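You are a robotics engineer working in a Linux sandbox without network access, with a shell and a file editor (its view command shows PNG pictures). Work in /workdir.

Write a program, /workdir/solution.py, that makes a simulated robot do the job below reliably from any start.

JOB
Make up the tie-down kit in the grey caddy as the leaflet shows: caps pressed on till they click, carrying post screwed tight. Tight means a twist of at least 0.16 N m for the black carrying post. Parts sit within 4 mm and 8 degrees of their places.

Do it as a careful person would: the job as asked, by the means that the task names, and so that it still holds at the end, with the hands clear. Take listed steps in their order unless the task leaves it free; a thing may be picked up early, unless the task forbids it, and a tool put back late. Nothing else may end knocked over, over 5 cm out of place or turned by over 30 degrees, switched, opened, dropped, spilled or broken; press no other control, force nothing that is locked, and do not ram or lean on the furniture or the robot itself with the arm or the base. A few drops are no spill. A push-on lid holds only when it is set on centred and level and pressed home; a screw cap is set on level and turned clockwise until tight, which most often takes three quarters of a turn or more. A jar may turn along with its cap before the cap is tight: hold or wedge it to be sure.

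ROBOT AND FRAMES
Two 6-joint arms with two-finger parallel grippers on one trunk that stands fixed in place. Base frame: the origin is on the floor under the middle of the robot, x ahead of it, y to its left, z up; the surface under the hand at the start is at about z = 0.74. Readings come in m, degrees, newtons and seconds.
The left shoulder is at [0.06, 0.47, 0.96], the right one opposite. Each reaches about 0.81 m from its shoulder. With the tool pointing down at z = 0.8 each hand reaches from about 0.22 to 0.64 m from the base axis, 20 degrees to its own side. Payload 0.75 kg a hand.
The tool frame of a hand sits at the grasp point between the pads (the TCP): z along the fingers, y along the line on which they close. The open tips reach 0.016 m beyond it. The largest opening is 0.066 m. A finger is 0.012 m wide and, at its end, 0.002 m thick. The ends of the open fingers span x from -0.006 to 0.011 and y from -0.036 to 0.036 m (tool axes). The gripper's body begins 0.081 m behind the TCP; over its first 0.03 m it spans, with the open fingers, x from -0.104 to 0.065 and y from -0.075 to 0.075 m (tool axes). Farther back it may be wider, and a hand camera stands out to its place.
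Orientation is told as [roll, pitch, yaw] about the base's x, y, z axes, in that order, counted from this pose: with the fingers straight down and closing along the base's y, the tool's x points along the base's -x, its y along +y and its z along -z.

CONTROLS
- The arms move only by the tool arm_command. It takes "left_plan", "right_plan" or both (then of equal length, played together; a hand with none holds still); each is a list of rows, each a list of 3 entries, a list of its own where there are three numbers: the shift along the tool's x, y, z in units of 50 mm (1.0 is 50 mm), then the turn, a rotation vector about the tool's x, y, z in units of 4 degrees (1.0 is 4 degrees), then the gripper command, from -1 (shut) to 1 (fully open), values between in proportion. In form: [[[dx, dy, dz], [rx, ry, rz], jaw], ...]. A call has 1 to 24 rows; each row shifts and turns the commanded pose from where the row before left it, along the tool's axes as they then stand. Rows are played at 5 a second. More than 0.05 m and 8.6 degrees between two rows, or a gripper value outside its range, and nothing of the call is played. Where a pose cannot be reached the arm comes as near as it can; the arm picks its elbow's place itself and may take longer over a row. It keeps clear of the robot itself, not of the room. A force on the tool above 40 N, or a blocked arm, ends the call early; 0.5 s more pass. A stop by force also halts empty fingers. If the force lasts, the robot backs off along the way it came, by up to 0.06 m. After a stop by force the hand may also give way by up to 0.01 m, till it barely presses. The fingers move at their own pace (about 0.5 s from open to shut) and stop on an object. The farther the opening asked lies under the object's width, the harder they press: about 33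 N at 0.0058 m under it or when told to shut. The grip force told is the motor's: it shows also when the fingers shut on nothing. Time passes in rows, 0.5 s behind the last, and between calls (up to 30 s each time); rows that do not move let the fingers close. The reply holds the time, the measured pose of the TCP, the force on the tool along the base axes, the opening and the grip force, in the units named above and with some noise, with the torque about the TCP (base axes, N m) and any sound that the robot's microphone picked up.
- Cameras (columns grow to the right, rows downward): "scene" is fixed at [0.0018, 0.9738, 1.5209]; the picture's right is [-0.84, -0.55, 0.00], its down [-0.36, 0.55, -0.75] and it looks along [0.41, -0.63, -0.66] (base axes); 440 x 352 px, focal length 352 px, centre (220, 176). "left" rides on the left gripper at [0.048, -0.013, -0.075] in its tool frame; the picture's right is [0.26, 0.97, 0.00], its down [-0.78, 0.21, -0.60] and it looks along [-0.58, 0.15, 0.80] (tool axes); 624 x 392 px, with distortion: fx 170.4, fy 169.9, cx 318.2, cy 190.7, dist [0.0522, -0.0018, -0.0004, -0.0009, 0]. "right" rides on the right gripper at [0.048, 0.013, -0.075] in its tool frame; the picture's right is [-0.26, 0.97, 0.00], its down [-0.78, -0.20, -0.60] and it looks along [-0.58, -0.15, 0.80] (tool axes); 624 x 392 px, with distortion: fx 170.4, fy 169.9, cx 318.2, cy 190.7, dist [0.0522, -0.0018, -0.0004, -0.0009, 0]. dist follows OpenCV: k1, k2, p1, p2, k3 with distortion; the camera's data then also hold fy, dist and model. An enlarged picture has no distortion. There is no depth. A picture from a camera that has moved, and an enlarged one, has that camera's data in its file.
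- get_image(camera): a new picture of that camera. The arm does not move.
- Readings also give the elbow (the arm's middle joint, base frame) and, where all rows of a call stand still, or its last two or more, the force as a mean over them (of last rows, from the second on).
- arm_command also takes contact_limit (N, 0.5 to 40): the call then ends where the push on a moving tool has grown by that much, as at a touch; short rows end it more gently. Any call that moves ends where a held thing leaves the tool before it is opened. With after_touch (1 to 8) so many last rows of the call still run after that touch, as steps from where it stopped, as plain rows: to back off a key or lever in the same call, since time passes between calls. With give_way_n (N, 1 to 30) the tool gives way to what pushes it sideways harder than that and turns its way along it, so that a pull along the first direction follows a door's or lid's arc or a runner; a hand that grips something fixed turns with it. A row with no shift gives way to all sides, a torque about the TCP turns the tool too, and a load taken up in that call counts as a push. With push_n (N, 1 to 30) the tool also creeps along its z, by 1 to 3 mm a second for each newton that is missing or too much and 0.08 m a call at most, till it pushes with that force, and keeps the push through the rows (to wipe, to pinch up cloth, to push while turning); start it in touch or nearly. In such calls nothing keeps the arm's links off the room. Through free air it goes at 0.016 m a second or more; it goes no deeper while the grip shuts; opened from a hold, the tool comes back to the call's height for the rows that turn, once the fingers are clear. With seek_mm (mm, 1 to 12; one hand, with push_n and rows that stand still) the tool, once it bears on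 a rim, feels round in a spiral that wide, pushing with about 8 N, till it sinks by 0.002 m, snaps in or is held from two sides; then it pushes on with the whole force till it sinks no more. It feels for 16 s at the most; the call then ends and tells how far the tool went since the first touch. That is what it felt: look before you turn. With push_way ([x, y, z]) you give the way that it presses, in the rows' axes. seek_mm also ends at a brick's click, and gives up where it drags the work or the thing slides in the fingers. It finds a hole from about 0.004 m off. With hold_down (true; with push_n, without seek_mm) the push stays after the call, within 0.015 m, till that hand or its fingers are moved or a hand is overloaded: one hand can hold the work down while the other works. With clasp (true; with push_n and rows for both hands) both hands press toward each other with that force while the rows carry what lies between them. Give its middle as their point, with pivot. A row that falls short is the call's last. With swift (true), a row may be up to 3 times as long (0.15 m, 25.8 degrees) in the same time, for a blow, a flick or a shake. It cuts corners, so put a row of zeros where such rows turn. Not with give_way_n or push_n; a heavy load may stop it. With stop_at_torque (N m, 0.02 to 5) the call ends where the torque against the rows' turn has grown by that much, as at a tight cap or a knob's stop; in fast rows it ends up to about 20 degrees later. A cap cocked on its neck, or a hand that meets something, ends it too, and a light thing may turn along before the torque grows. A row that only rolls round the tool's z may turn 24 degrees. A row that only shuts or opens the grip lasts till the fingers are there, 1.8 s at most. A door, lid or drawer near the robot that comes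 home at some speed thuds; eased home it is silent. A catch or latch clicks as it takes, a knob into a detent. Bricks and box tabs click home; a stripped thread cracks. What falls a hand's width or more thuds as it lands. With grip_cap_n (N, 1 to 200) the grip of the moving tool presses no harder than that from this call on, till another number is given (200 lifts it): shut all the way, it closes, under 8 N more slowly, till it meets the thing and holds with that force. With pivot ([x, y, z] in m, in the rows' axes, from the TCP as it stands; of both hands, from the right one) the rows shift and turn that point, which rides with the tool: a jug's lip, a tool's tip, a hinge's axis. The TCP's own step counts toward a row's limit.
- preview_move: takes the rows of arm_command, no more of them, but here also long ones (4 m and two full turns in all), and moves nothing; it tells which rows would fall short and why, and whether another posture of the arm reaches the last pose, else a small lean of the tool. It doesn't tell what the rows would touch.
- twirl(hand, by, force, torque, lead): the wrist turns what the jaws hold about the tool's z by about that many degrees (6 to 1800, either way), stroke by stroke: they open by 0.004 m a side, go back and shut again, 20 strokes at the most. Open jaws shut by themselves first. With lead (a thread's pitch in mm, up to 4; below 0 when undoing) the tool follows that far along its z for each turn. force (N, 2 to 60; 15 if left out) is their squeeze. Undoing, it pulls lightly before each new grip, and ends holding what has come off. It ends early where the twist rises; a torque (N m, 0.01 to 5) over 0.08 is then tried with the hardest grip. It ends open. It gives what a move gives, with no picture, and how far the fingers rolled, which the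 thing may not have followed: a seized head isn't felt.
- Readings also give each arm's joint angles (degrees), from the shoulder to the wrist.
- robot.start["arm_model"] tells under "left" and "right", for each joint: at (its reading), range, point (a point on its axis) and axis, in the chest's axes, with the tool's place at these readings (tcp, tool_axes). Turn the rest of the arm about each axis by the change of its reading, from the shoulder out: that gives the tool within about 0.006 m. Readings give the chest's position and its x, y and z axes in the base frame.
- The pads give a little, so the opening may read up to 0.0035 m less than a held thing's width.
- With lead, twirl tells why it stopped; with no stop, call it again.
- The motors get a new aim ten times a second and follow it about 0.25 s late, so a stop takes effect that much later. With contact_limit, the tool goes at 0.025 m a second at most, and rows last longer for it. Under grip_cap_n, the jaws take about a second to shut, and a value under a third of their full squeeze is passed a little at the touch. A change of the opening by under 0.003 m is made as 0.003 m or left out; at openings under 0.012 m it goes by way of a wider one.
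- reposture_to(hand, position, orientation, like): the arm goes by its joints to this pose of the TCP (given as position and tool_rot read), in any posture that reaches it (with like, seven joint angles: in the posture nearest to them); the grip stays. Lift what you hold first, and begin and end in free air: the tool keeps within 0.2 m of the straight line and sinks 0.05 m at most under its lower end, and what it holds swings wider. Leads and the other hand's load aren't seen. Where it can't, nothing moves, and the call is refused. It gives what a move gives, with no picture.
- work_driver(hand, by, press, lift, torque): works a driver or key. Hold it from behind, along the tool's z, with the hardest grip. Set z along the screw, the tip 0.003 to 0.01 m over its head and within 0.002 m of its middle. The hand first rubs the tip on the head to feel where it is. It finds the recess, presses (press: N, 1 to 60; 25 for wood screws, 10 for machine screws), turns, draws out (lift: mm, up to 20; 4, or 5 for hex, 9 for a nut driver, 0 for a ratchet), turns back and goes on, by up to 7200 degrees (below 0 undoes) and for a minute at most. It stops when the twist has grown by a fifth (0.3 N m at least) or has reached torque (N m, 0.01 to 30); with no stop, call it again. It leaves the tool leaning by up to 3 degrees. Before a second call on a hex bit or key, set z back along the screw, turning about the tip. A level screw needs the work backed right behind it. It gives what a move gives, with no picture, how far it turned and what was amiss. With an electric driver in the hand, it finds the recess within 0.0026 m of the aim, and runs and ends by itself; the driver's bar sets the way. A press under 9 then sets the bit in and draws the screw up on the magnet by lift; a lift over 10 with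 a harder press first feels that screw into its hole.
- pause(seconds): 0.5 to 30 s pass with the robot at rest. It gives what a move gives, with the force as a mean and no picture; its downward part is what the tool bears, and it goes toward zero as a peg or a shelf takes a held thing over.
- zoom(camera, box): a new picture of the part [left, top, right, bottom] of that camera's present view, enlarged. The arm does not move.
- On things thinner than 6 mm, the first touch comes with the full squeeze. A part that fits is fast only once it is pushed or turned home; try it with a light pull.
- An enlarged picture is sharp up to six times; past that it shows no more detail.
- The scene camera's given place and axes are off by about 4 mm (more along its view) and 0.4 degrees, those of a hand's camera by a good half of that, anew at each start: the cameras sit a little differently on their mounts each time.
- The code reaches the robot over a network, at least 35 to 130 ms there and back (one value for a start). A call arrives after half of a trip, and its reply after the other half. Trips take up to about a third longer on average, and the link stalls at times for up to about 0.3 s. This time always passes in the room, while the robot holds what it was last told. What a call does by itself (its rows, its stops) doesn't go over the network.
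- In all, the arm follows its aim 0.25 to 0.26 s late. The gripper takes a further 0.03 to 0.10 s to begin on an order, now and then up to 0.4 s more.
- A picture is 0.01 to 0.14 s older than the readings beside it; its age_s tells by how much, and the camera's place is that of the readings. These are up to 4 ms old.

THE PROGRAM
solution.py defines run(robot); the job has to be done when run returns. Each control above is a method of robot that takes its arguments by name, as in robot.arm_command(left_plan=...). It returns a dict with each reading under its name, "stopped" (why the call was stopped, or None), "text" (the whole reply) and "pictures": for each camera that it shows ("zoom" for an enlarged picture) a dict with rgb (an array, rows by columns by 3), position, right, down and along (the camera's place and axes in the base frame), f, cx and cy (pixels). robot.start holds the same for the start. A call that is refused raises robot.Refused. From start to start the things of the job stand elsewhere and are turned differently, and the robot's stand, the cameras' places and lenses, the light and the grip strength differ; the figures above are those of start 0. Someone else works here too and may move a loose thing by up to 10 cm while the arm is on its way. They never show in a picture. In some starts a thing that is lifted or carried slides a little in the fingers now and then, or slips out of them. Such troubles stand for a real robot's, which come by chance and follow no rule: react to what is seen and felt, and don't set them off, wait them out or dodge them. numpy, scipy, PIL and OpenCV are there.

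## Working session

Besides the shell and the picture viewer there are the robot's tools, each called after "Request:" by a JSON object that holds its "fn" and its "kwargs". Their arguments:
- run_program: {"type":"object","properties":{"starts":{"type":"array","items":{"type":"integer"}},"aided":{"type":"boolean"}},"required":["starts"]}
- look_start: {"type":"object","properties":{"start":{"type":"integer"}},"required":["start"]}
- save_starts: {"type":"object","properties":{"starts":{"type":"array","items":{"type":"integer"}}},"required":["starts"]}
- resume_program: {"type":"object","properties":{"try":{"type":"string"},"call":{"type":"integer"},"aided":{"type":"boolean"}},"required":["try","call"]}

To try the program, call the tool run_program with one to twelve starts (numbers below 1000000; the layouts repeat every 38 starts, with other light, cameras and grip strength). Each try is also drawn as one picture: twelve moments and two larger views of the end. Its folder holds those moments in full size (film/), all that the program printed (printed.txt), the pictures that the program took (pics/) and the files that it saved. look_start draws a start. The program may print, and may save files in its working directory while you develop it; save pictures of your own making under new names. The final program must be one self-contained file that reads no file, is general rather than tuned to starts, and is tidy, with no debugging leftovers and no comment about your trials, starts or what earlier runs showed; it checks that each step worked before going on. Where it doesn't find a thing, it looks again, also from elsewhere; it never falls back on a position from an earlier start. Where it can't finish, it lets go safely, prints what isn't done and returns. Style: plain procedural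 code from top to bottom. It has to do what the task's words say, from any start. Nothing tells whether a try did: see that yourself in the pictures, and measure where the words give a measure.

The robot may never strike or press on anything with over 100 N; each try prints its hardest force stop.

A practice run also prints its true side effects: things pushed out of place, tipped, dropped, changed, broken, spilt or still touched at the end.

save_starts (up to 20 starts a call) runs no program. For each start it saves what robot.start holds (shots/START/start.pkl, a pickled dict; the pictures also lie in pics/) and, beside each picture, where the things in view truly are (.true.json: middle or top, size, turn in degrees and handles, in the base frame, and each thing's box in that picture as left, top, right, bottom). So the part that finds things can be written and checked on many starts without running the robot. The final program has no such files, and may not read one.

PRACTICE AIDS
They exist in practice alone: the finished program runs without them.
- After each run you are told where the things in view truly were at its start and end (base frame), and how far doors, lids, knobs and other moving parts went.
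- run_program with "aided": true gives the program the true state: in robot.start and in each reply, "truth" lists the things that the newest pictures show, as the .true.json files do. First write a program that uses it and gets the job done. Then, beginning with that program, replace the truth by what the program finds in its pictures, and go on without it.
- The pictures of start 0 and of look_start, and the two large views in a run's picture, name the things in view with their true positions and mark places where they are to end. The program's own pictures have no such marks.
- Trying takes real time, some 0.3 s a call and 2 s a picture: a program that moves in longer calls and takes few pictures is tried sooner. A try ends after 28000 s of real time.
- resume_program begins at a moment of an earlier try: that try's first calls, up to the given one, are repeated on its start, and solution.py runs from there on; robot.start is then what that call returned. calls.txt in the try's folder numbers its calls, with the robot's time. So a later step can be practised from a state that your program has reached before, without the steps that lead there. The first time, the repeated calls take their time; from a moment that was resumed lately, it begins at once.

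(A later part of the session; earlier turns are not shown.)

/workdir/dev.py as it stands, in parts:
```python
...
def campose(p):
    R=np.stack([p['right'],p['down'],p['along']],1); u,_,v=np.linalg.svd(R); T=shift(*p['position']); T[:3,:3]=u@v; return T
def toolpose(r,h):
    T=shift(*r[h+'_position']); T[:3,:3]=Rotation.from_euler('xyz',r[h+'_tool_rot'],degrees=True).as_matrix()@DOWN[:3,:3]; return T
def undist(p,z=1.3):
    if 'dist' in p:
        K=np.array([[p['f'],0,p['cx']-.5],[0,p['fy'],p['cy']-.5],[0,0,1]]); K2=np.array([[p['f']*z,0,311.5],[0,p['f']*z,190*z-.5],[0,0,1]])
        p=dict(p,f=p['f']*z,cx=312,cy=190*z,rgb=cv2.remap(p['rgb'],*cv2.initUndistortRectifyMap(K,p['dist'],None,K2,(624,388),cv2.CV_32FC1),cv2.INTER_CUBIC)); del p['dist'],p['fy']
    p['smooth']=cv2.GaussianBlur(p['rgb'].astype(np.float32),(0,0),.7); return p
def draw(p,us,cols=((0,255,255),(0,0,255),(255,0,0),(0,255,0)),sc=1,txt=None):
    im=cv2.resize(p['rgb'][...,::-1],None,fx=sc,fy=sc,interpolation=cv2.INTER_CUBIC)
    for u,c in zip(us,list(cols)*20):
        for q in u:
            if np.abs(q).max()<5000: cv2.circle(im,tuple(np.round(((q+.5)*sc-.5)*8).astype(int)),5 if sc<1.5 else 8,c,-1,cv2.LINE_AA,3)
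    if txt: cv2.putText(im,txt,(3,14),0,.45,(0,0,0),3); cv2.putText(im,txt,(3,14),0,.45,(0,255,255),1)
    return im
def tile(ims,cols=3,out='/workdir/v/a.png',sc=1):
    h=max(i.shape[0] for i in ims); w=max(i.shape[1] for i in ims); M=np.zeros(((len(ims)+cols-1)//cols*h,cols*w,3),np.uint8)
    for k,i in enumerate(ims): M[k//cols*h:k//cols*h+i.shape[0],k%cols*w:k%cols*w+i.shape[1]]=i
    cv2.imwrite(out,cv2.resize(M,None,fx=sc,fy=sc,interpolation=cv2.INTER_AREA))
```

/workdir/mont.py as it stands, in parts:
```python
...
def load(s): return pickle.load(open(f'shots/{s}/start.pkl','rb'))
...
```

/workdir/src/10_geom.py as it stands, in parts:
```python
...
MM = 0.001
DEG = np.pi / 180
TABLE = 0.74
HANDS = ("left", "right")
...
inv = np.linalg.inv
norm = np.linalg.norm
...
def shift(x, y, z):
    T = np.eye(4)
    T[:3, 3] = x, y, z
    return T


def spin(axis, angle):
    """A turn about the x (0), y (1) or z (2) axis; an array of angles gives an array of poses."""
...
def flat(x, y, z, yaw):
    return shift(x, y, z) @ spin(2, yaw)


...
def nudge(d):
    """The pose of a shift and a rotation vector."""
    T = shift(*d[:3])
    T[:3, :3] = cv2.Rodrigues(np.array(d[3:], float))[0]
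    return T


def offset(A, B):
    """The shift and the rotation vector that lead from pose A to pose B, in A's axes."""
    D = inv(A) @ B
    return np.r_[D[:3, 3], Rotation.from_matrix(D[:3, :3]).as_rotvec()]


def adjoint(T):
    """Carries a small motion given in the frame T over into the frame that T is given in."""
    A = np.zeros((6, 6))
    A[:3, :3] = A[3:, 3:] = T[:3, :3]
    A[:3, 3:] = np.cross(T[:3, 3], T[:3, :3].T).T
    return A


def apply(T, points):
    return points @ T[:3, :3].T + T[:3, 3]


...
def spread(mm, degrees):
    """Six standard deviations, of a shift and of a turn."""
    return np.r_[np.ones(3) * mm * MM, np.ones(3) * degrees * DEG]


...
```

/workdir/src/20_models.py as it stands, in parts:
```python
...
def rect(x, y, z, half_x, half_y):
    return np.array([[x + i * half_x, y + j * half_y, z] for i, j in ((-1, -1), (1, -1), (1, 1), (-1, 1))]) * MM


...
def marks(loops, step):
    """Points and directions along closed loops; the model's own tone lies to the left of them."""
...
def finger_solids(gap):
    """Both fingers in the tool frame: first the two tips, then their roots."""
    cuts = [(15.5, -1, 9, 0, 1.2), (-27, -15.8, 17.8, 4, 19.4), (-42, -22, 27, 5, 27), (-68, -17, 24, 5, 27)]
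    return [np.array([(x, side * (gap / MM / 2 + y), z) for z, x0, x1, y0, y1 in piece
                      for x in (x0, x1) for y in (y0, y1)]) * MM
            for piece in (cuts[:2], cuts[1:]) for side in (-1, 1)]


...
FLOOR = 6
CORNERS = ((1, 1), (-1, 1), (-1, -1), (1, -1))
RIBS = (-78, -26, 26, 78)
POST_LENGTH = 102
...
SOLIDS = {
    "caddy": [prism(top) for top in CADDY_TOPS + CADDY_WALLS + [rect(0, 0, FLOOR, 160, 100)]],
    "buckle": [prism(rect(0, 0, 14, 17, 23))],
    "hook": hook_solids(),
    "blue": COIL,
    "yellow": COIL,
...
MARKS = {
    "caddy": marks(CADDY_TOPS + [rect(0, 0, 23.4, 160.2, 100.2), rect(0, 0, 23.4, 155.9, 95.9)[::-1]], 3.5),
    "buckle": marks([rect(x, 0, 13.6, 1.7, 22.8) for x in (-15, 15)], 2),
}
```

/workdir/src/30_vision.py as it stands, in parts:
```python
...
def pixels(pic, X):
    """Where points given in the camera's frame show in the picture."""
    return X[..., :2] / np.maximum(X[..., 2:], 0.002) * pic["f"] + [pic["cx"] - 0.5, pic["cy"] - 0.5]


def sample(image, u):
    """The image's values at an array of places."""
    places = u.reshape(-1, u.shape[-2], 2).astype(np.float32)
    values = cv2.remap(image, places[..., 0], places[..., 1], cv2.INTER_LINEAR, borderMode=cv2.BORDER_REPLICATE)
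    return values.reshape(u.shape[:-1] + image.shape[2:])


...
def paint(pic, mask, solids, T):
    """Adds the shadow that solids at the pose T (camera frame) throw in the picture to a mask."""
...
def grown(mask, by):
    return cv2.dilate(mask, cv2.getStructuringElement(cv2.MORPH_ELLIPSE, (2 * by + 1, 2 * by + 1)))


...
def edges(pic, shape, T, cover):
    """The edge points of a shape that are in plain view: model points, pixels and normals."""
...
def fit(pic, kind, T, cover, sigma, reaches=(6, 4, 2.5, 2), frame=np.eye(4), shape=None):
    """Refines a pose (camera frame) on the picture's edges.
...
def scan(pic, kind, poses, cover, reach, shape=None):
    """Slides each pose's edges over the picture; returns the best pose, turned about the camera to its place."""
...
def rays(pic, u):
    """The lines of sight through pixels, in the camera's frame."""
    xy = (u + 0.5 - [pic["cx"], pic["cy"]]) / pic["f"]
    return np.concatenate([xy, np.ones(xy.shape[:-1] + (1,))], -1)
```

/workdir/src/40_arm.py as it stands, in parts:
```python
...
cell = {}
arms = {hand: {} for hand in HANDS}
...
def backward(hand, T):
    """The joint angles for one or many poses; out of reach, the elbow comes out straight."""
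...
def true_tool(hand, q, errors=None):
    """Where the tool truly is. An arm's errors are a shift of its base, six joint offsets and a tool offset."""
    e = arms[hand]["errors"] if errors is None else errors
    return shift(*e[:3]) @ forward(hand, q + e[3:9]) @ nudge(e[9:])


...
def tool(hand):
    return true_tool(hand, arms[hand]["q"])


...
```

View /workdir/v/a.png

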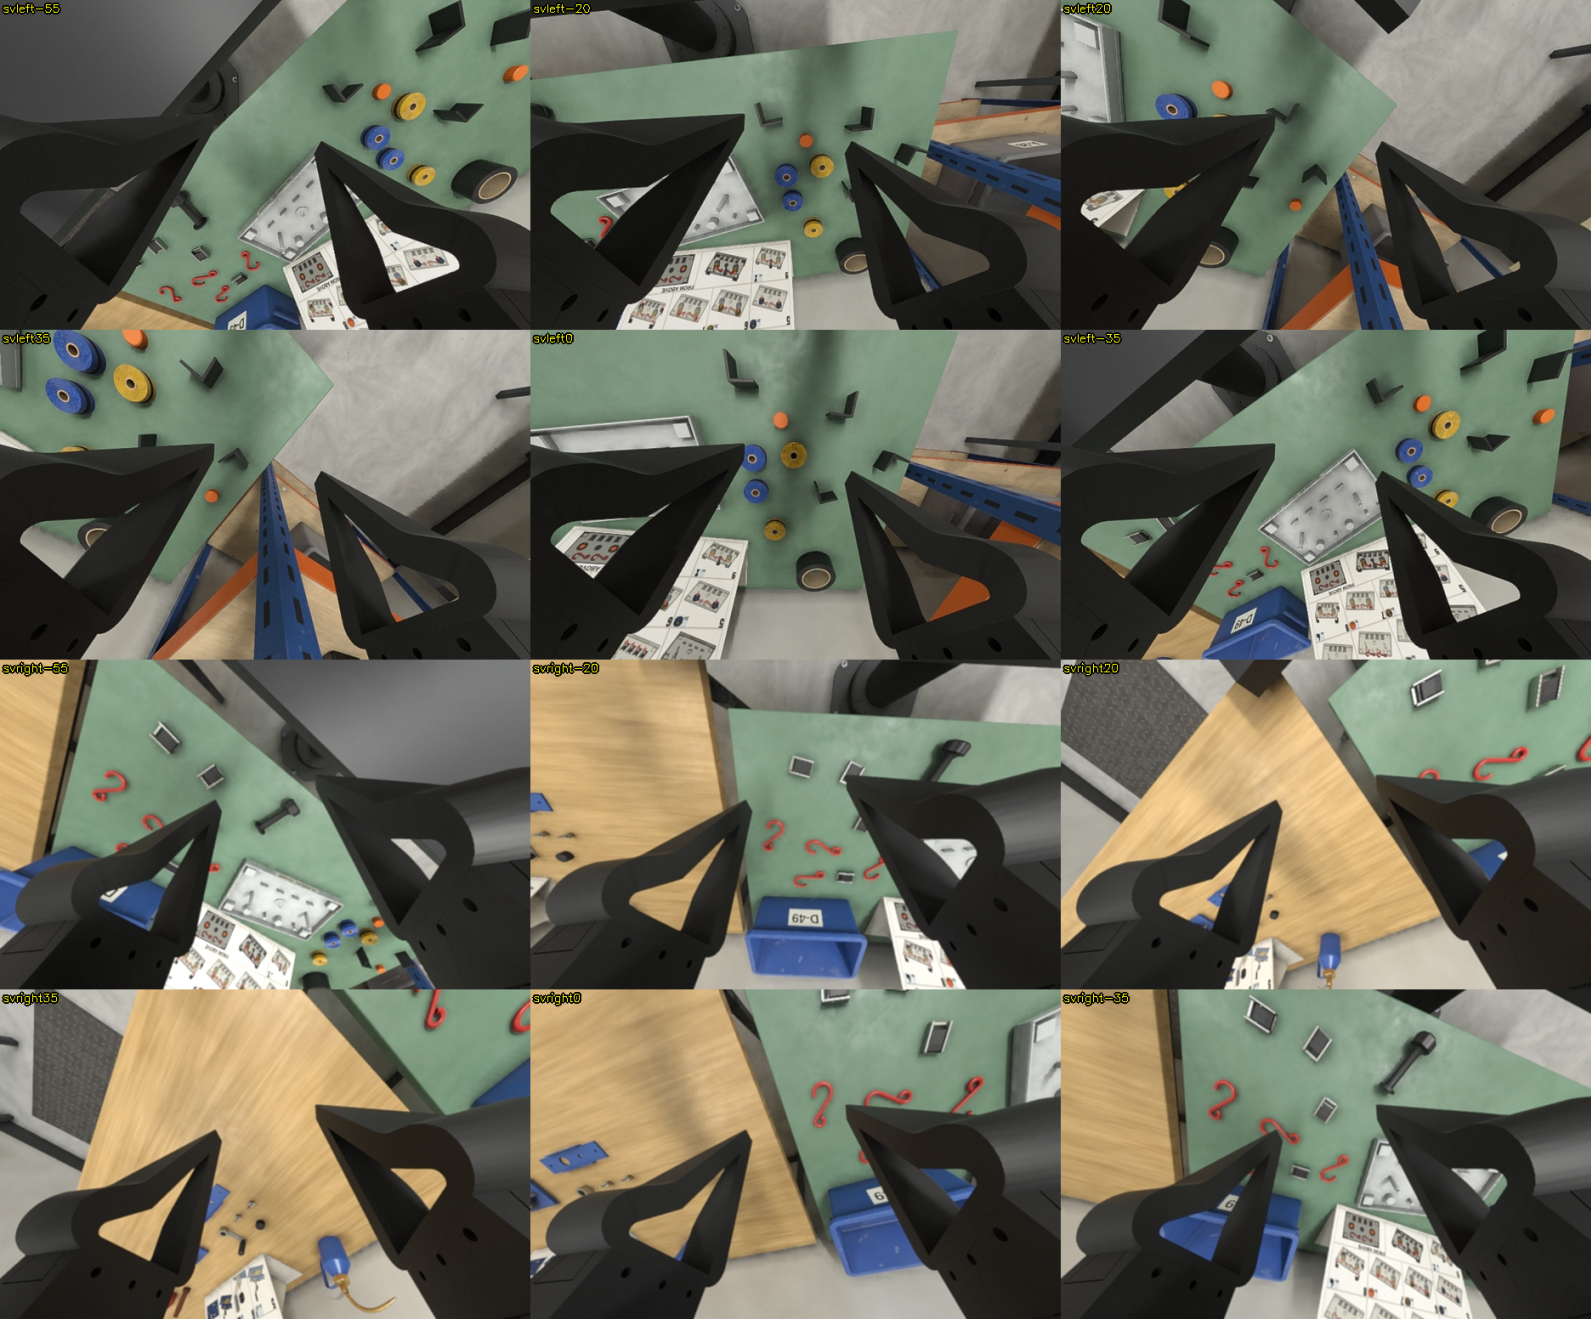

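```bash
cd /workdir; cat > /tmp/a.py <<'E'
exec(open('dev.py').read())
P=pickle.load(open('runs/008_start0/log.pkl','rb'))
ims=[]
def box(x0,x1,y0,y1,z): 
    t=np.linspace(0,1,30)[:,None]; c=np.array([[x0,y0,z],[x1,y0,z],[x1,y1,z],[x0,y1,z]])*MM
    return np.vstack([a+(b-a)*t for a,b in zip(c,np.roll(c,-1,0))])
for e in P:
    if e['tag'] in('grip0','grip1','grip2','gs0','gs1','gs2'):
        p=undist(e['p']); T=inv(campose(p))@toolpose(e['r'],'right')
        ims.append(draw(dict(p,rgb=(255*(p['rgb']/255)**.55).astype(np.uint8)),[pixels(p,apply(T,b)) for b in (box(-104,65,-75,75,-81),box(-104,65,-75,75,-111),box(-6,11,-36,36,16))],txt=e['tag']))
tile(ims,3)
E
python3 /tmp/a.py
```

```text
(no output)
```

View /workdir/v/a.png

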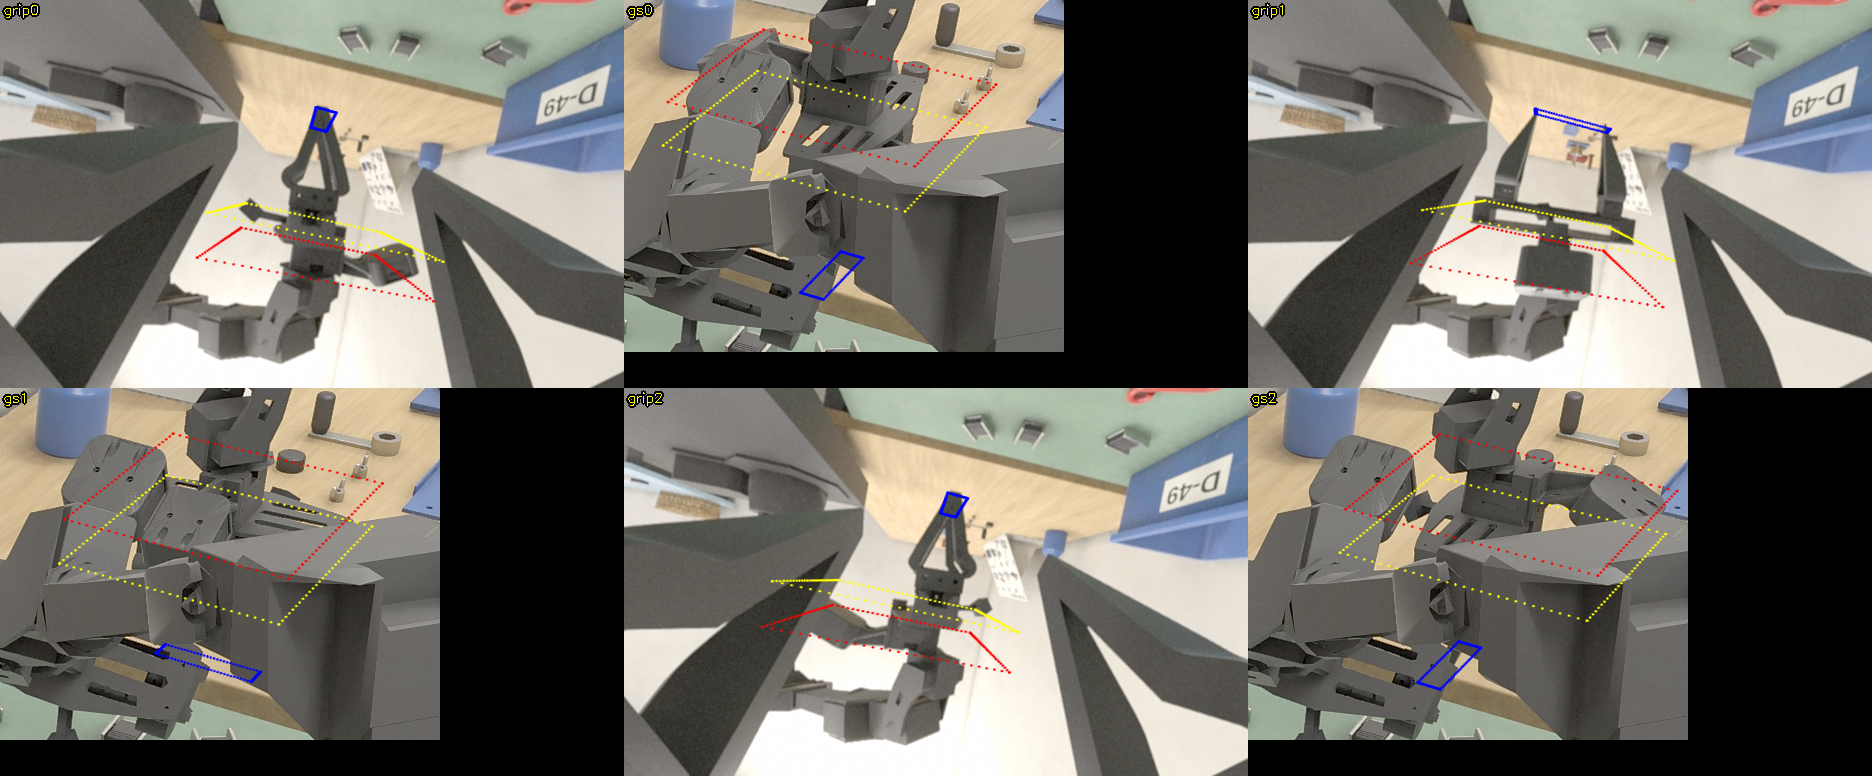

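```bash
cd /workdir; cat > /tmp/a.py <<'E'
exec(open('dev.py').read())
import json
# colour statistics relative to the mat, from the start pictures and the truth
S={}
for n in range(38):
    s=pickle.load(open(f'shots/{n}/start.pkl','rb'))
    for h in HANDS:
        p=undist(s['pictures'][h],1.0); c=p['smooth']; r,g,b=np.moveaxis(c,-1,0)
        m=(g>1.1*r)&(g>1.03*b)&(g>50)
        if m.sum()<2000: continue
        mat=np.median(c[m],0); S.setdefault('matabs',[]).append(mat)
        L=np.log((c+8)/(mat+8)); F=np.stack([L[...,0]-L[...,1],L[...,2]-L[...,1],L[...,1]],-1)
        S.setdefault('mat',[]).extend(F[cv2.erode(m.astype(np.uint8),np.ones((5,5)))>0][::200])
        tr=json.load(open(f'shots/{n}/pics/000_{h}.true.json'))
        if n==0 and h=='left': print(str(tr)[:700])
        C=inv(campose(p)); cover=grown(paint(p,np.zeros(c.shape[:2],np.uint8),finger_solids(.066),C@toolpose(s,h)),6)
        for t in (tr if isinstance(tr,list) else tr['things']):
            nm=t['name']; k='hook' if 'hook' in nm else 'blue' if 'blue strap' in nm else 'yellow' if 'yellow' in nm else 'cap' if 'cap' in nm else 'guard' if 'guard' in nm else 'buckle' if 'buckle' in nm else None
            if k is None: continue
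            u=pixels(p,apply(C,np.array([t['middle']])))[0]
            if not(10<u[0]<610 and 10<u[1]<300) or cover[int(u[1]),int(u[0])]: continue
            w=F[int(u[1])-9:int(u[1])+10,int(u[0])-9:int(u[0])+10].reshape(-1,3)
            key={'hook':w[:,0],'blue':w[:,1],'yellow':-w[:,1],'cap':w[:,0],'guard':-w[:,2],'buckle':-w[:,2]}[k]
            S.setdefault(k,[]).append(np.median(w[np.argsort(-key)[:25]],0))
for k,v in S.items(): print(k,len(v),*np.percentile(v,[1,10,50,90,99],axis=0))
E
python3 /tmp/a.py
```

```text
{'time_s': 0.0, 'things': [{'name': 'grey strap caddy', 'centre': [0.454, 0.263, 0.775], 'size': [0.32, 0.2, 0.07], 'yaw': -91.0, 'tilt': 0, 'foot_top_z': [0.74, 0.809], 'box': [291, 136, 425, 218]}, {'name': 'black corner guard', 'centre': [0.393, 0.643, 0.762], 'size': [0.042, 0.042, 0.045], 'yaw': -57.0, 'tilt': 0, 'foot_top_z': [0.74, 0.785], 'box': [479, 177, 512, 198]}, {'name': 'blue strap coil', 'centre': [0.605, 0.59, 0.752], 'size': [0.054, 0.054, 0.025], 'yaw': 178.0, 'tilt': 0, 'foot_top_z': [0.74, 0.765], 'box': [418, 232, 429, 242]}, {'name': 'red strap hook', 'centre': [0.497, 0.027, 0.744], 'size': [0.094, 0.044, 0.008], 'yaw': -86.0, 'tilt': 0, 'foot_top_z': [0.74, 0.748], 'Traceback (most recent call last):
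  File "/tmp/a.py", line 20, in <module>
    u=pixels(p,apply(C,np.array([t['middle']])))[0]
                                 ~^^^^^^^^^^
KeyError: 'middle'
```

```bash
cd /workdir; sed -i "s/t\['middle'\]/t['centre']/" /tmp/a.py; python3 /tmp/a.py | tail -8; python3 - <<'E'
import json,glob,collections
S=collections.Counter()
for f in glob.glob('/workdir/shots/*/pics/*.true.json'):
    for t in json.load(open(f))['things']: S[(t['name'],tuple(t['size']),tuple(t['foot_top_z']),t['tilt'],tuple(k for k in t if k not in('name','centre','size','yaw','tilt','foot_top_z','box')))]+=1
for k,v in sorted(S.items()): print(v,k)
E
```

```text
matabs 76 [76.39 93.97 76.76] [ 87.03 105.38  85.64] [ 99.64 119.97  98.9 ] [117.15 138.75 112.69] [137.4  165.65 133.62]
mat 17362 [-0.03 -0.03 -0.45] [-0.02 -0.02 -0.18] [0.   0.   0.01] [0.02 0.02 0.11] [0.05 0.04 0.2 ]
guard 107 [-0.03 -0.02 -2.82] [ 0.01 -0.01 -1.82] [ 0.06  0.04 -1.4 ] [ 0.15  0.11 -0.93] [ 0.21  0.23 -0.03]
hook 161 [ 0.01 -0.02 -2.83] [ 0.64  0.01 -0.85] [ 0.91  0.04 -0.63] [ 1.12  0.08 -0.44] [1.26 0.18 0.02]
buckle 155 [ 0.01 -0.02 -2.79] [ 0.07  0.05 -1.06] [ 0.18  0.12 -0.75] [ 0.2   0.15 -0.48] [0.23 0.22 0.  ]
yellow 32 [ 0.14 -1.18 -2.14] [ 0.38 -1.07 -0.43] [ 0.41 -0.87 -0.13] [ 0.44 -0.4   0.1 ] [0.66 0.09 0.2 ]
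blue 38 [-0.29  0.11 -1.3 ] [-0.26  0.59 -0.78] [-0.17  0.71 -0.55] [-0.05  0.76 -0.44] [ 0.12  0.79 -0.34]
cap 1 [ 0.81 -0.41 -0.16] [ 0.81 -0.41 -0.16] [ 0.81 -0.41 -0.16] [ 0.81 -0.41 -0.16] [ 0.81 -0.41 -0.16]
480 ('black corner guard', (0.042, 0.042, 0.045), (0.74, 0.785), 0, ())
234 ('blue strap coil', (0.054, 0.054, 0.025), (0.74, 0.765), 0, ())
369 ('cam buckle', (0.034, 0.046, 0.014), (0.74, 0.754), 0, ())
120 ('grey strap caddy', (0.32, 0.2, 0.07), (0.74, 0.809), 0, ())
6 ('orange spindle cap', (0.03, 0.03, 0.016), (0.74, 0.756), 0, ())
480 ('red strap hook', (0.094, 0.044, 0.008), (0.74, 0.748), 0, ())
231 ('yellow strap coil', (0.054, 0.054, 0.025), (0.74, 0.765), 0, ())
```

```bash
cd /workdir; cat > /tmp/a.py <<'E'
exec(open('dev.py').read())
P=pickle.load(open('runs/007_start0/log.pkl','rb')); ims=[]
for e in P:
    if e['tag'] in('buckle0','buckle1','buckle2'):
        p=undist(e['p']); C=inv(campose(p)); cover=grown(paint(p,np.zeros(p['rgb'].shape[:2],np.uint8),finger_solids(.066),C@toolpose(e['r'],e['h'])),6)
        T=scan(p,'buckle',[C@flat(.307,.323,.74,a*DEG) for a in range(-27,0,3)],cover,70)
        T,f,info=fit(p,'buckle',T,cover,np.r_[.01,.01,.01,.02,.02,.1],(8,6,4,3,2)); print(f,(inv(C)@T)[:3,3]*1000,(inv(T))[:3,3]*1000)
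        g=np.arange(-30,30,.1); X=np.stack(list(np.meshgrid(g,-g))+[np.full((600,600),13.6)],-1)*MM
        im=sample(p['rgb'],pixels(p,apply(T,X)))[...,::-1].copy(); im=(255*(im/255)**.7).astype(np.uint8)
        for k in range(0,600,50):
            for j in range(0,600,50): cv2.circle(im,(k,j),1,(0,255,255),-1)
        ims.append(im)
tile(ims,3)
E
python3 /tmp/a.py
```

```text
0.95 [309.   321.67 740.12] [ -4.94 -15.39 169.34]
0.96 [310.12 323.72 739.42] [-63.41 -26.36 162.49]
0.93930846 [309.38 323.2  741.07] [  2.06 -71.63 165.37]
```

View /workdir/v/a.png

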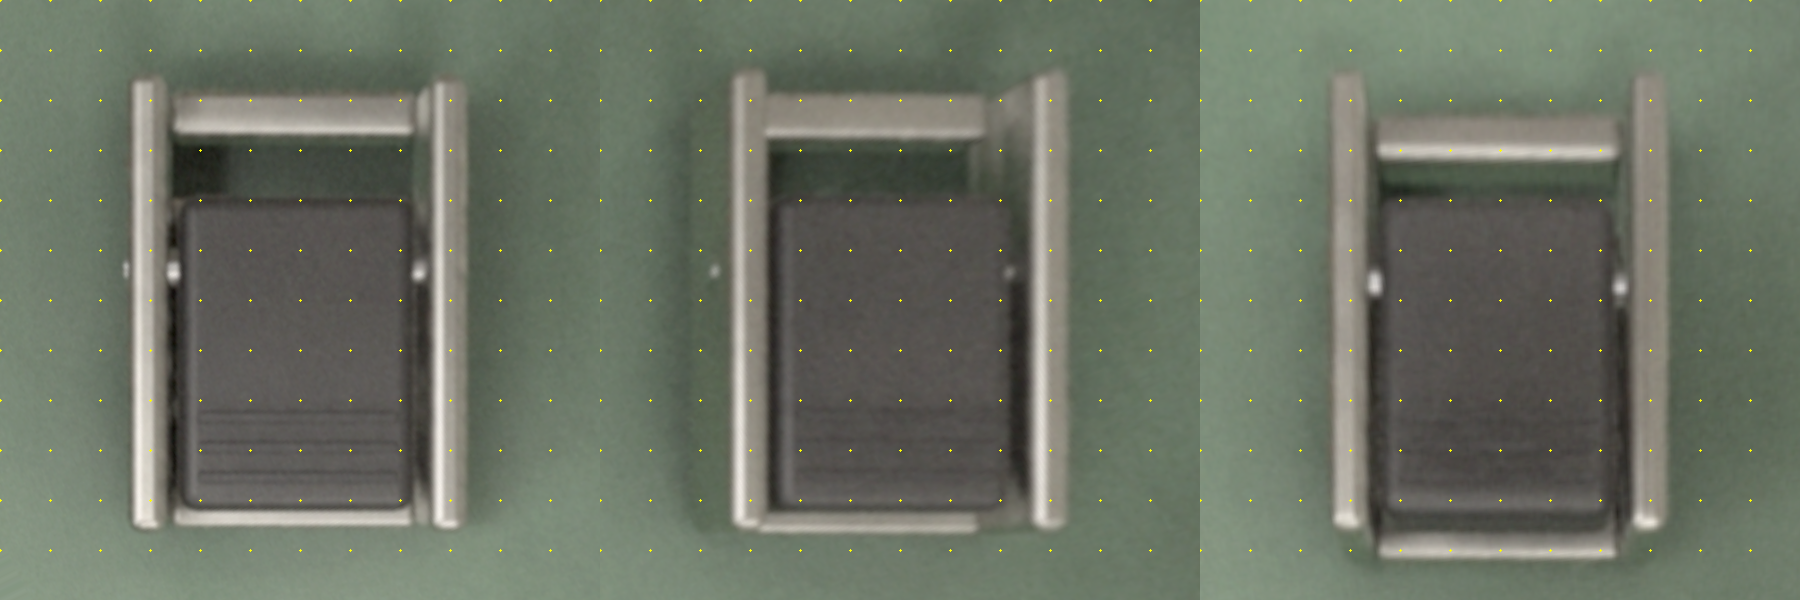

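```bash
cd /workdir; python3 - <<'E'
import re
s=open('src/20_models.py').read()
s=s.replace('''    "buckle": marks([rect(x, 0, 13.6, 1.7, 22.8) for x in (-15, 15)], 2),
}''','''    "buckle": marks([rect(x, 0, 13.7, 1.7, 22.8) for x in (-15.1, 15.1)] + [rect(0, 20.4, 6.5, 12, 2.1)], 1.5),
}

# How each kind may lie on the table (the first is the way it goes in), and the turns that leave it the same.
LYING_POST = shift(-POST_LENGTH / 2 * MM, 0, 18 * MM) @ spin(1, np.pi / 2)
RESTS = {kind: [np.eye(4)] for kind in SOLIDS}
RESTS["post"].append(LYING_POST)
ROUND = ("blue", "yellow", "cap")
KINDS = ("buckle", "hook", "blue", "yellow", "cap", "guard", "post")

# The leaflet's steps: each part and its place in the caddy's frame.
SEATS = ([("buckle", flat(x * MM, -62 * MM, FLOOR * MM, 0)) for x in RIBS]
         + [("hook", flat(x * MM, 62 * MM, (FLOOR + z) * MM, 0)) for z in (0, 8) for x in (-54, 54)]
         + [(kind, flat(x * MM, 0, (FLOOR + z) * MM, 0))
            for kind, z in (("blue", 0), ("yellow", 25), ("cap", 50)) for x in (-95, 95)]
         + [("guard", flat(133.5 * i * MM, 73.5 * j * MM, FLOOR * MM, n * np.pi / 2))
            for n, (i, j) in enumerate(CORNERS)]
         + [("post", flat(0, 0, 10 * MM, 0))])''')
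open('src/20_models.py','w').write(s)
E
cat > src/50_see.py <<'E'

# ---------------------------------------------------------------- pictures, the caddy and the arms' errors

GRID = 0.004
ORIGIN = np.array([0.0, -0.8])
PLACES = np.stack(np.meshgrid(np.arange(250), np.arange(500), indexing="ij"), -1) * GRID + ORIGIN
ERROR_SPREAD = np.r_[np.array([2, 2, 3]) * MM, np.array([0.5, 1, 1, 2, 2, 4]) * DEG, spread(1.5, 0.8)]
SLOTS = {"left": np.r_[0:15, 30:33], "right": np.r_[15:33]}

loose = []
seated = []


def given_pose(pic):
    T = shift(*pic["position"])
    T[:3, :3] = Rotation.from_matrix(np.stack([pic["right"], pic["down"], pic["along"]], 1)).as_matrix()
    return T


def look(hand, point=None, zoom=1.0):
    """A picture without distortion from a hand's camera, enlarged round a point of the room."""
    arm = arms[hand]
    half = np.array(arm["lens"]["rgb"].shape[1::-1]) / 2
    middle = half
    if point is not None:
        X = apply(inv(tool(hand) @ arm["mount"]), np.asarray(point))
        middle = pixels(arm["lens"], X * [1, 1, 1 / (1 + 0.05 * (X[0] ** 2 + X[1] ** 2) / X[2] ** 2)])
    middle = np.clip(middle, half / zoom, 2 * half - half / zoom)
    box = [int(round(v)) for v in np.r_[middle - half / zoom, middle + half / zoom]]
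    pic = dict(cell["robot"].zoom(camera=hand, box=box)["pictures"]["zoom"], hand=hand, gap=arm["gap"])
    pic["q"] = arm["q"] = backward(hand, given_pose(pic) @ inv(arm["given mount"]))
    pic["smooth"] = cv2.GaussianBlur(pic["rgb"].astype(np.float32), (0, 0), 0.7)
    return pic


def camera(pic):
    return true_tool(pic["hand"], pic["q"]) @ arms[pic["hand"]]["mount"]


def blank(pic):
    return np.zeros(pic["rgb"].shape[:2], np.uint8)


def hidden(pic, things=()):
    """What the hand's own fingers hide, and these things, each given as (kind, pose in the room)."""
    mask = paint(pic, blank(pic), finger_solids(pic["gap"]), inv(arms[pic["hand"]]["mount"]))
    view = inv(camera(pic))
    for kind, pose in things:
        paint(pic, mask, SOLIDS[kind], view @ pose)
    return grown(mask, 2 + int(pic["f"] / 130))


def in_caddy(caddy):
    return [(kind, caddy @ seat) for kind, seat in seated]


def colours(pic):
    """Masks of the mat and of what may be each kind of part, by their colours against the mat's."""
    if "colours" not in pic:
        r, g, b = np.moveaxis(np.log((pic["smooth"] + 8) / (arms[pic["hand"]]["mat"] + 8)), -1, 0)
        red, blue = r - g, b - g
        mat = (np.abs(red) < 0.1) & (np.abs(blue) < 0.1) & (g > -0.75)
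        plain = ~mat & (np.abs(red - 0.15) < 0.25) & (np.abs(blue - 0.1) < 0.25)
        dark = plain & (g < -0.55)
        pic["colours"] = {"mat": mat, "buckle": plain, "guard": dark, "post": dark, "blue": blue > 0.42,
                          "hook": (red > 0.5) & (blue > -0.18), "cap": (red > 0.6) & (blue <= -0.18),
                          "yellow": (red > 0.15) & (red <= 0.6) & (blue < -0.4)}
    return pic["colours"]


def mat_colour(pics):
    rgb = np.vstack([pic["smooth"][::3, ::3].reshape(-1, 3) for pic in pics])
    return np.median(rgb[(rgb[:, 1] > 1.1 * rgb[:, 0]) & (rgb[:, 1] > 1.03 * rgb[:, 2]) & (rgb[:, 1] > 50)], 0)


def lifted(pic, mask, points):
    """A picture's mask at points of the room; 0 outside the view."""
    X = apply(inv(camera(pic)), points)
    u = np.clip(pixels(pic, X), -10, 2000).astype(np.float32)
    return cv2.remap(mask.astype(np.float32), u[..., 0], u[..., 1], cv2.INTER_LINEAR) * (X[..., 2] > 0.01)


def on_table(pic, u, height=0.0):
    C = camera(pic)
    ray = rays(pic, np.asarray(u, float)) @ C[:3, :3].T
    return C[:3, 3] + ray * (TABLE + height - C[2, 3]) / np.minimum(ray[..., 2:], -0.01)


def mat_votes(pics):
    """For each place of the table's plane: how many pictures show it, and how many show bare mat there."""
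    points = np.dstack([PLACES, np.full(PLACES.shape[:2], TABLE)])
    shown, bare = np.zeros((2,) + PLACES.shape[:2], np.float32)
    for pic in pics:
        clear = hidden(pic) == 0
        shown += lifted(pic, clear, points)
        bare += lifted(pic, clear & colours(pic)["mat"], points)
    return shown, bare


def calibrate_fingers(pics):
    """Moves the camera's place on its hand to where the fingertips show in these pictures."""
    arm = arms[pics[0]["hand"]]
    moves = []
    for pic in pics:
        solids, T = finger_solids(pic["gap"]), inv(arm["given mount"])
        cover = grown(paint(pic, blank(pic), solids[2:], T), int(pic["f"] / 12))
        T, found, _ = fit(pic, "finger", T, cover, spread(2.5, 0.05), (12, 8, 5, 3, 2), shape=solids[:2])
        if found > 0.5:
            moves.append(inv(T)[:3, 3] - arm["given mount"][:3, 3])
    if moves:
        arm["mount"] = shift(*np.median(moves, 0)) @ arm["given mount"]


def caddy_pose():
    x, y, yaw = cell["state"][30:]
    return flat(x, y, TABLE, yaw)


def doubt_caddy(mm, degrees):
    cell["covariance"][30:, 30:] += np.diag([mm * MM, mm * MM, degrees * DEG]) ** 2


def expected_caddy(pic, x):
    """The caddy in the camera's frame for a guess of this arm's errors and of the caddy's place, and its slopes."""
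    def pose(v):
        return inv(true_tool(pic["hand"], pic["q"], v[:15]) @ arms[pic["hand"]]["mount"]) @ flat(v[15], v[16], TABLE, v[17])
    T = pose(x)
    return T, np.array([offset(T, pose(x + step)) for step in np.eye(18) * 1e-5]).T / 1e-5


def learn(pic, T, info):
    """A Kalman step on the arms' errors and the caddy's place. A sighting that doesn't agree is turned down."""
    slots, start, P = SLOTS[pic["hand"]], cell["state"], cell["covariance"]
    noise = adjoint(inv(T)) * spread(0.6, 0.2)
    noise = noise @ noise.T + 2 * inv(info + np.diag(spread(50, 10) ** -2))
    x = start
    for _ in range(3):
        expected, H = expected_caddy(pic, x[slots])
        miss = offset(expected, T) + H @ (x - start)[slots]
        S = H @ P[np.ix_(slots, slots)] @ H.T + noise
        gain = P[:, slots] @ H.T @ inv(S)
        x = start + gain @ miss
    if miss @ inv(S) @ miss > 40:
        return False
    cell["state"][:], cell["covariance"] = x, P - gain @ S @ gain.T
    return True


def sight_caddy(pic, pose, rough, things=()):
    """Fits the caddy near a pose of the room; returns it in the camera's frame, the share found and the information."""
    view = inv(camera(pic))
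    cover = hidden(pic, in_caddy(pose) + list(things))
    about_lens = shift(*inv(view @ pose)[:3, 3])
    if not rough:
        sigma = np.r_[4 * MM, 4 * MM, 1.2 * MM, 0.35 * DEG, 0.35 * DEG, 1.5 * DEG]
        return fit(pic, "caddy", view @ pose, cover, sigma, (10, 6, 4, 2.5, 2), about_lens)
    poses = [view @ pose @ spin(2, turn * DEG) for turn in range(-8, 9, 2)]
    T = scan(pic, "caddy", poses, cover, 0.035 * pic["f"] / norm((view @ pose)[:3, 3]))
    return fit(pic, "caddy", T, cover, spread(20, 4), (12, 8, 6, 4, 2.5, 2))


def locate_caddy(pics):
    """Searches wide pictures for a patch of the caddy's size with mat round it, and fits the caddy there."""
    shown, bare = mat_votes(pics)
    filled = (shown - 2 * bare) / (shown + 0.2)
    best = (-np.inf,)
    for yaw in np.arange(0, 180, 4) * DEG:
        spots = np.abs((np.indices((111, 111)).transpose(1, 2, 0) - 55) * GRID @ spin(2, yaw)[:2, :2])
        beyond = (spots - [0.162, 0.102]).max(2)
        inside, rim = (beyond < 0) & (beyond > -0.04), (beyond > 0.006) & (beyond < 0.03)
        scores = cv2.filter2D(filled, -1, (inside / inside.sum() - rim / rim.sum()).astype(np.float32),
                              borderType=cv2.BORDER_CONSTANT)
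        best = max(best, (scores.max(), *PLACES.reshape(-1, 2)[scores.argmax()], yaw))
    _, x, y, yaw = best
    options = []
    for pose in (flat(x, y, TABLE, yaw), flat(x, y, TABLE, yaw + np.pi)):
        shares = [lifted(pic, hidden(pic) == 0, apply(pose, MARKS["caddy"][0])[None]).mean() for pic in pics]
        sightings = [(pics[n], *sight_caddy(pics[n], pose, True)) for n in np.argsort(shares)[::-1][:2] if shares[n] > 0.35]
        options.append((sum(s[2] for s in sightings), pose, sightings))
    _, pose, sightings = max(options, key=lambda option: option[0])
    good = [s for s in sightings if s[2] > 0.45]
    if not good:
        return False
    cell["state"][30:] = x, y, np.arctan2(pose[1, 0], pose[0, 0])
    doubt_caddy(40, 10)
    return any([learn(pic, T, info) for pic, T, _, info in good])


# ---------------------------------------------------------------- loose parts

def recognise(pic, place, kinds):
    """Matches outlines against the colours near a place of the table; returns the best score, kind and pose."""
    C = camera(pic)
    ahead = (place - C[:3, 3]) / norm(place - C[:3, 3])
    V = C @ nudge(np.r_[0, 0, 0, Rotation.align_vectors([C[:3, :3].T @ ahead], [[0, 0, 1]])[0].as_rotvec()])
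    wide = {"f": norm(place - C[:3, 3]) / (1.5 * MM), "cx": 65, "cy": 65}
    narrow = dict(wide, cx=45, cy=45)
    points = apply(V, rays(wide, np.indices((130, 130))[::-1].transpose(1, 2, 0)))
    best = (0.0, None, None)
    for kind in kinds:
        own = lifted(pic, colours(pic)[kind] & pic["clear"], points)
        beside = lifted(pic, colours(pic)["buckle" if kind in ("guard", "post") else kind] & pic["clear"], points)
        for rest in RESTS[kind]:
            is_round = kind in ROUND + ("post",) and rest[2, 2] > 0.9
            for yaw in [0] if is_round else np.arange(0, 180 if kind == "buckle" else 360, 10) * DEG:
                pose = flat(place[0], place[1], TABLE, yaw) @ rest
                body = paint(narrow, np.zeros((90, 90), np.uint8), SOLIDS[kind], inv(V) @ pose)
                rim = grown(body, 4) - grown(body, 1)
                scores = (cv2.matchTemplate(own, body / np.float32(body.sum()), cv2.TM_CCORR)
                          - cv2.matchTemplate(beside, rim / np.float32(rim.sum()), cv2.TM_CCORR))
                if scores.max() > best[0]:
                    row, column = np.unravel_index(scores.argmax(), scores.shape)
                    ray = V[:3, :3] @ rays(narrow, np.array([column, row]) + 24.5)
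                    there = C[:3, 3] + ray * (place[2] - C[2, 3]) / ray[2]
                    best = (scores.max(), kind, shift(*there - place) @ pose)
    return best


def centre(kind, pose):
    points = np.vstack(SOLIDS[kind])
    return apply(pose, (points.min(0) + points.max(0)) / 2)


def parts_in(pic):
    """The loose parts that a picture shows on the table."""
    caddy = caddy_pose()
    pic["clear"] = hidden(pic, [("caddy", caddy)] + in_caddy(caddy)) == 0
    lens, found = camera(pic)[:3, 3], []
    for kinds in (["hook"], ["blue"], ["yellow"], ["cap"], ["buckle", "guard", "post"]):
        for _ in range(2):
            rest = colours(pic)[kinds[0]] & pic["clear"]
            rest = rest & (hidden(pic, [(part["kind"], part["pose"]) for part in found]) == 0)
            rest = cv2.morphologyEx(rest.astype(np.uint8), cv2.MORPH_OPEN, np.ones((2, 2), np.uint8))
            before = len(found)
            for stats, middle in list(zip(*cv2.connectedComponentsWithStats(rest)[2:]))[1:]:
                place = on_table(pic, middle, 0.012)
                depth = (place - lens) @ camera(pic)[:3, 2]
                grain = depth / pic["f"] * np.sqrt(depth / norm(place - lens))
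                if not (2e-4 < stats[4] * grain ** 2 < 8e-3 and grain < 0.003 and map_value("table", place)):
                    continue
                score, kind, pose = recognise(pic, place, kinds)
                if score > 0.55 and all(norm(centre(kind, pose) - centre(p["kind"], p["pose"])) > 0.02 for p in found):
                    found.append({"kind": kind, "pose": pose, "score": score - 60 * grain})
            if len(found) == before:
                break
    return found


def map_value(name, points):
    index = np.clip(np.round((points[..., :2] - ORIGIN) / GRID).astype(int), 0, np.array(PLACES.shape[:2]) - 1)
    return cell[name][index[..., 0], index[..., 1]]


def map_table(pics):
    """The table is the hull of the bare mat; what stands on it, or beyond it, is in the hands' way."""
    bare = cv2.morphologyEx((mat_votes(pics)[1] > 0.8).astype(np.uint8), cv2.MORPH_OPEN, np.ones((3, 3), np.uint8))
    _, labels, stats, _ = cv2.connectedComponentsWithStats(bare)
    cell["bare"] = (stats[labels, 4] > 300) & (labels > 0)
    hull = cv2.convexHull(cv2.findNonZero(cell["bare"].astype(np.uint8)))
    cell["table"] = cv2.fillConvexPoly(np.zeros_like(bare), hull, 1)
E
cat > /tmp/a.py <<'E'
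exec(open('dev.py').read())
import sys,time,json
def setup(n):
    s=pickle.load(open(f'shots/{n%38}/start.pkl','rb')); cell['state']=np.zeros(33); cell['covariance']=np.diag(np.r_[ERROR_SPREAD,ERROR_SPREAD,.1,.1,.1]**2); loose.clear()
    for k,h in enumerate(HANDS):
        M=inv(toolpose(s,h))@given_pose(s['pictures'][h]); arms[h].update({'errors':cell['state'][15*k:15*k+15],'mount':M,'given mount':M})
    return s
for n in map(int,sys.argv[1:]):
    s=setup(n); P=[]
    for e in pickle.load(open(f'runs/010_start{n}/log.pkl','rb'))[:12]:
        p=undist(e['p']); p.update(hand=e['h'],gap=.066,q=backward(e['h'],given_pose(p)@inv(arms[e['h']]['given mount']))); P.append(p)
    t=time.time()
    for h in HANDS:
        Q=[p for p in P if p['hand']==h]; arms[h]['mat']=mat_colour(Q); calibrate_fingers(Q); print(h,arms[h]['mat'],(arms[h]['mount']-arms[h]['given mount'])[:3,3]/MM)
    print(locate_caddy(P[:6]),cell['state'][30:]/[MM,MM,DEG],time.time()-t)
    for p in P:
        sh=lifted(p,hidden(p)==0,apply(caddy_pose(),MARKS['caddy'][0])[None]).mean()
        if sh>.3:
            T,f,info=sight_caddy(p,caddy_pose(),True); print(p['hand'],round(sh,2),round(f,2),f>.45 and learn(p,T,info),cell['state'][30:]/[MM,MM,DEG],arms[p['hand']]['errors'][3:9]/DEG)
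    map_table(P); ims=[]
    for p in P:
        t=time.time(); F=parts_in(p); V=inv(camera(p))
        im=draw(p,[edges(p,SOLIDS[f['kind']],V@f['pose'],blank(p))[1] for f in F],txt='%.1f s'%(time.time()-t))
        for f in F: cv2.putText(im,'%s%d'%(f['kind'][:2],f['score']*100),tuple(pixels(p,apply(V,f['pose'][:3,3])).astype(int)+10),0,.45,(255,255,255),1)
        ims.append(im)
    tile(ims,3,sc=1)
E
python3 /tmp/a.py 21
```

```text
left [114.11 138.51 114.28] [-2.05  1.78  5.6 ]
right [131.59 158.61 133.57] [ 0.37  1.13 -0.19]
True [545.62  97.42 -79.22] 0.9362549781799316
left 0.65 0.78 True [545.47  97.31 -79.36] [-0.    0.38  0.37  1.01  0.62 -0.29]
left 0.36 0.89 True [544.02  98.74 -79.16] [-0.    0.29  0.44  0.82  0.87 -0.44]
left 0.86 0.89 True [543.93  98.41 -79.24] [-0.    0.3   0.41  0.84  0.88 -0.39]
right 1.0 0.77 True [543.54  98.31 -79.25] [-0.08  0.08 -0.01  1.28 -0.39  1.38]
right 0.36 0.87 True [542.65  97.4  -79.49] [-0.07 -0.    0.18  1.42 -0.51  1.45]
```

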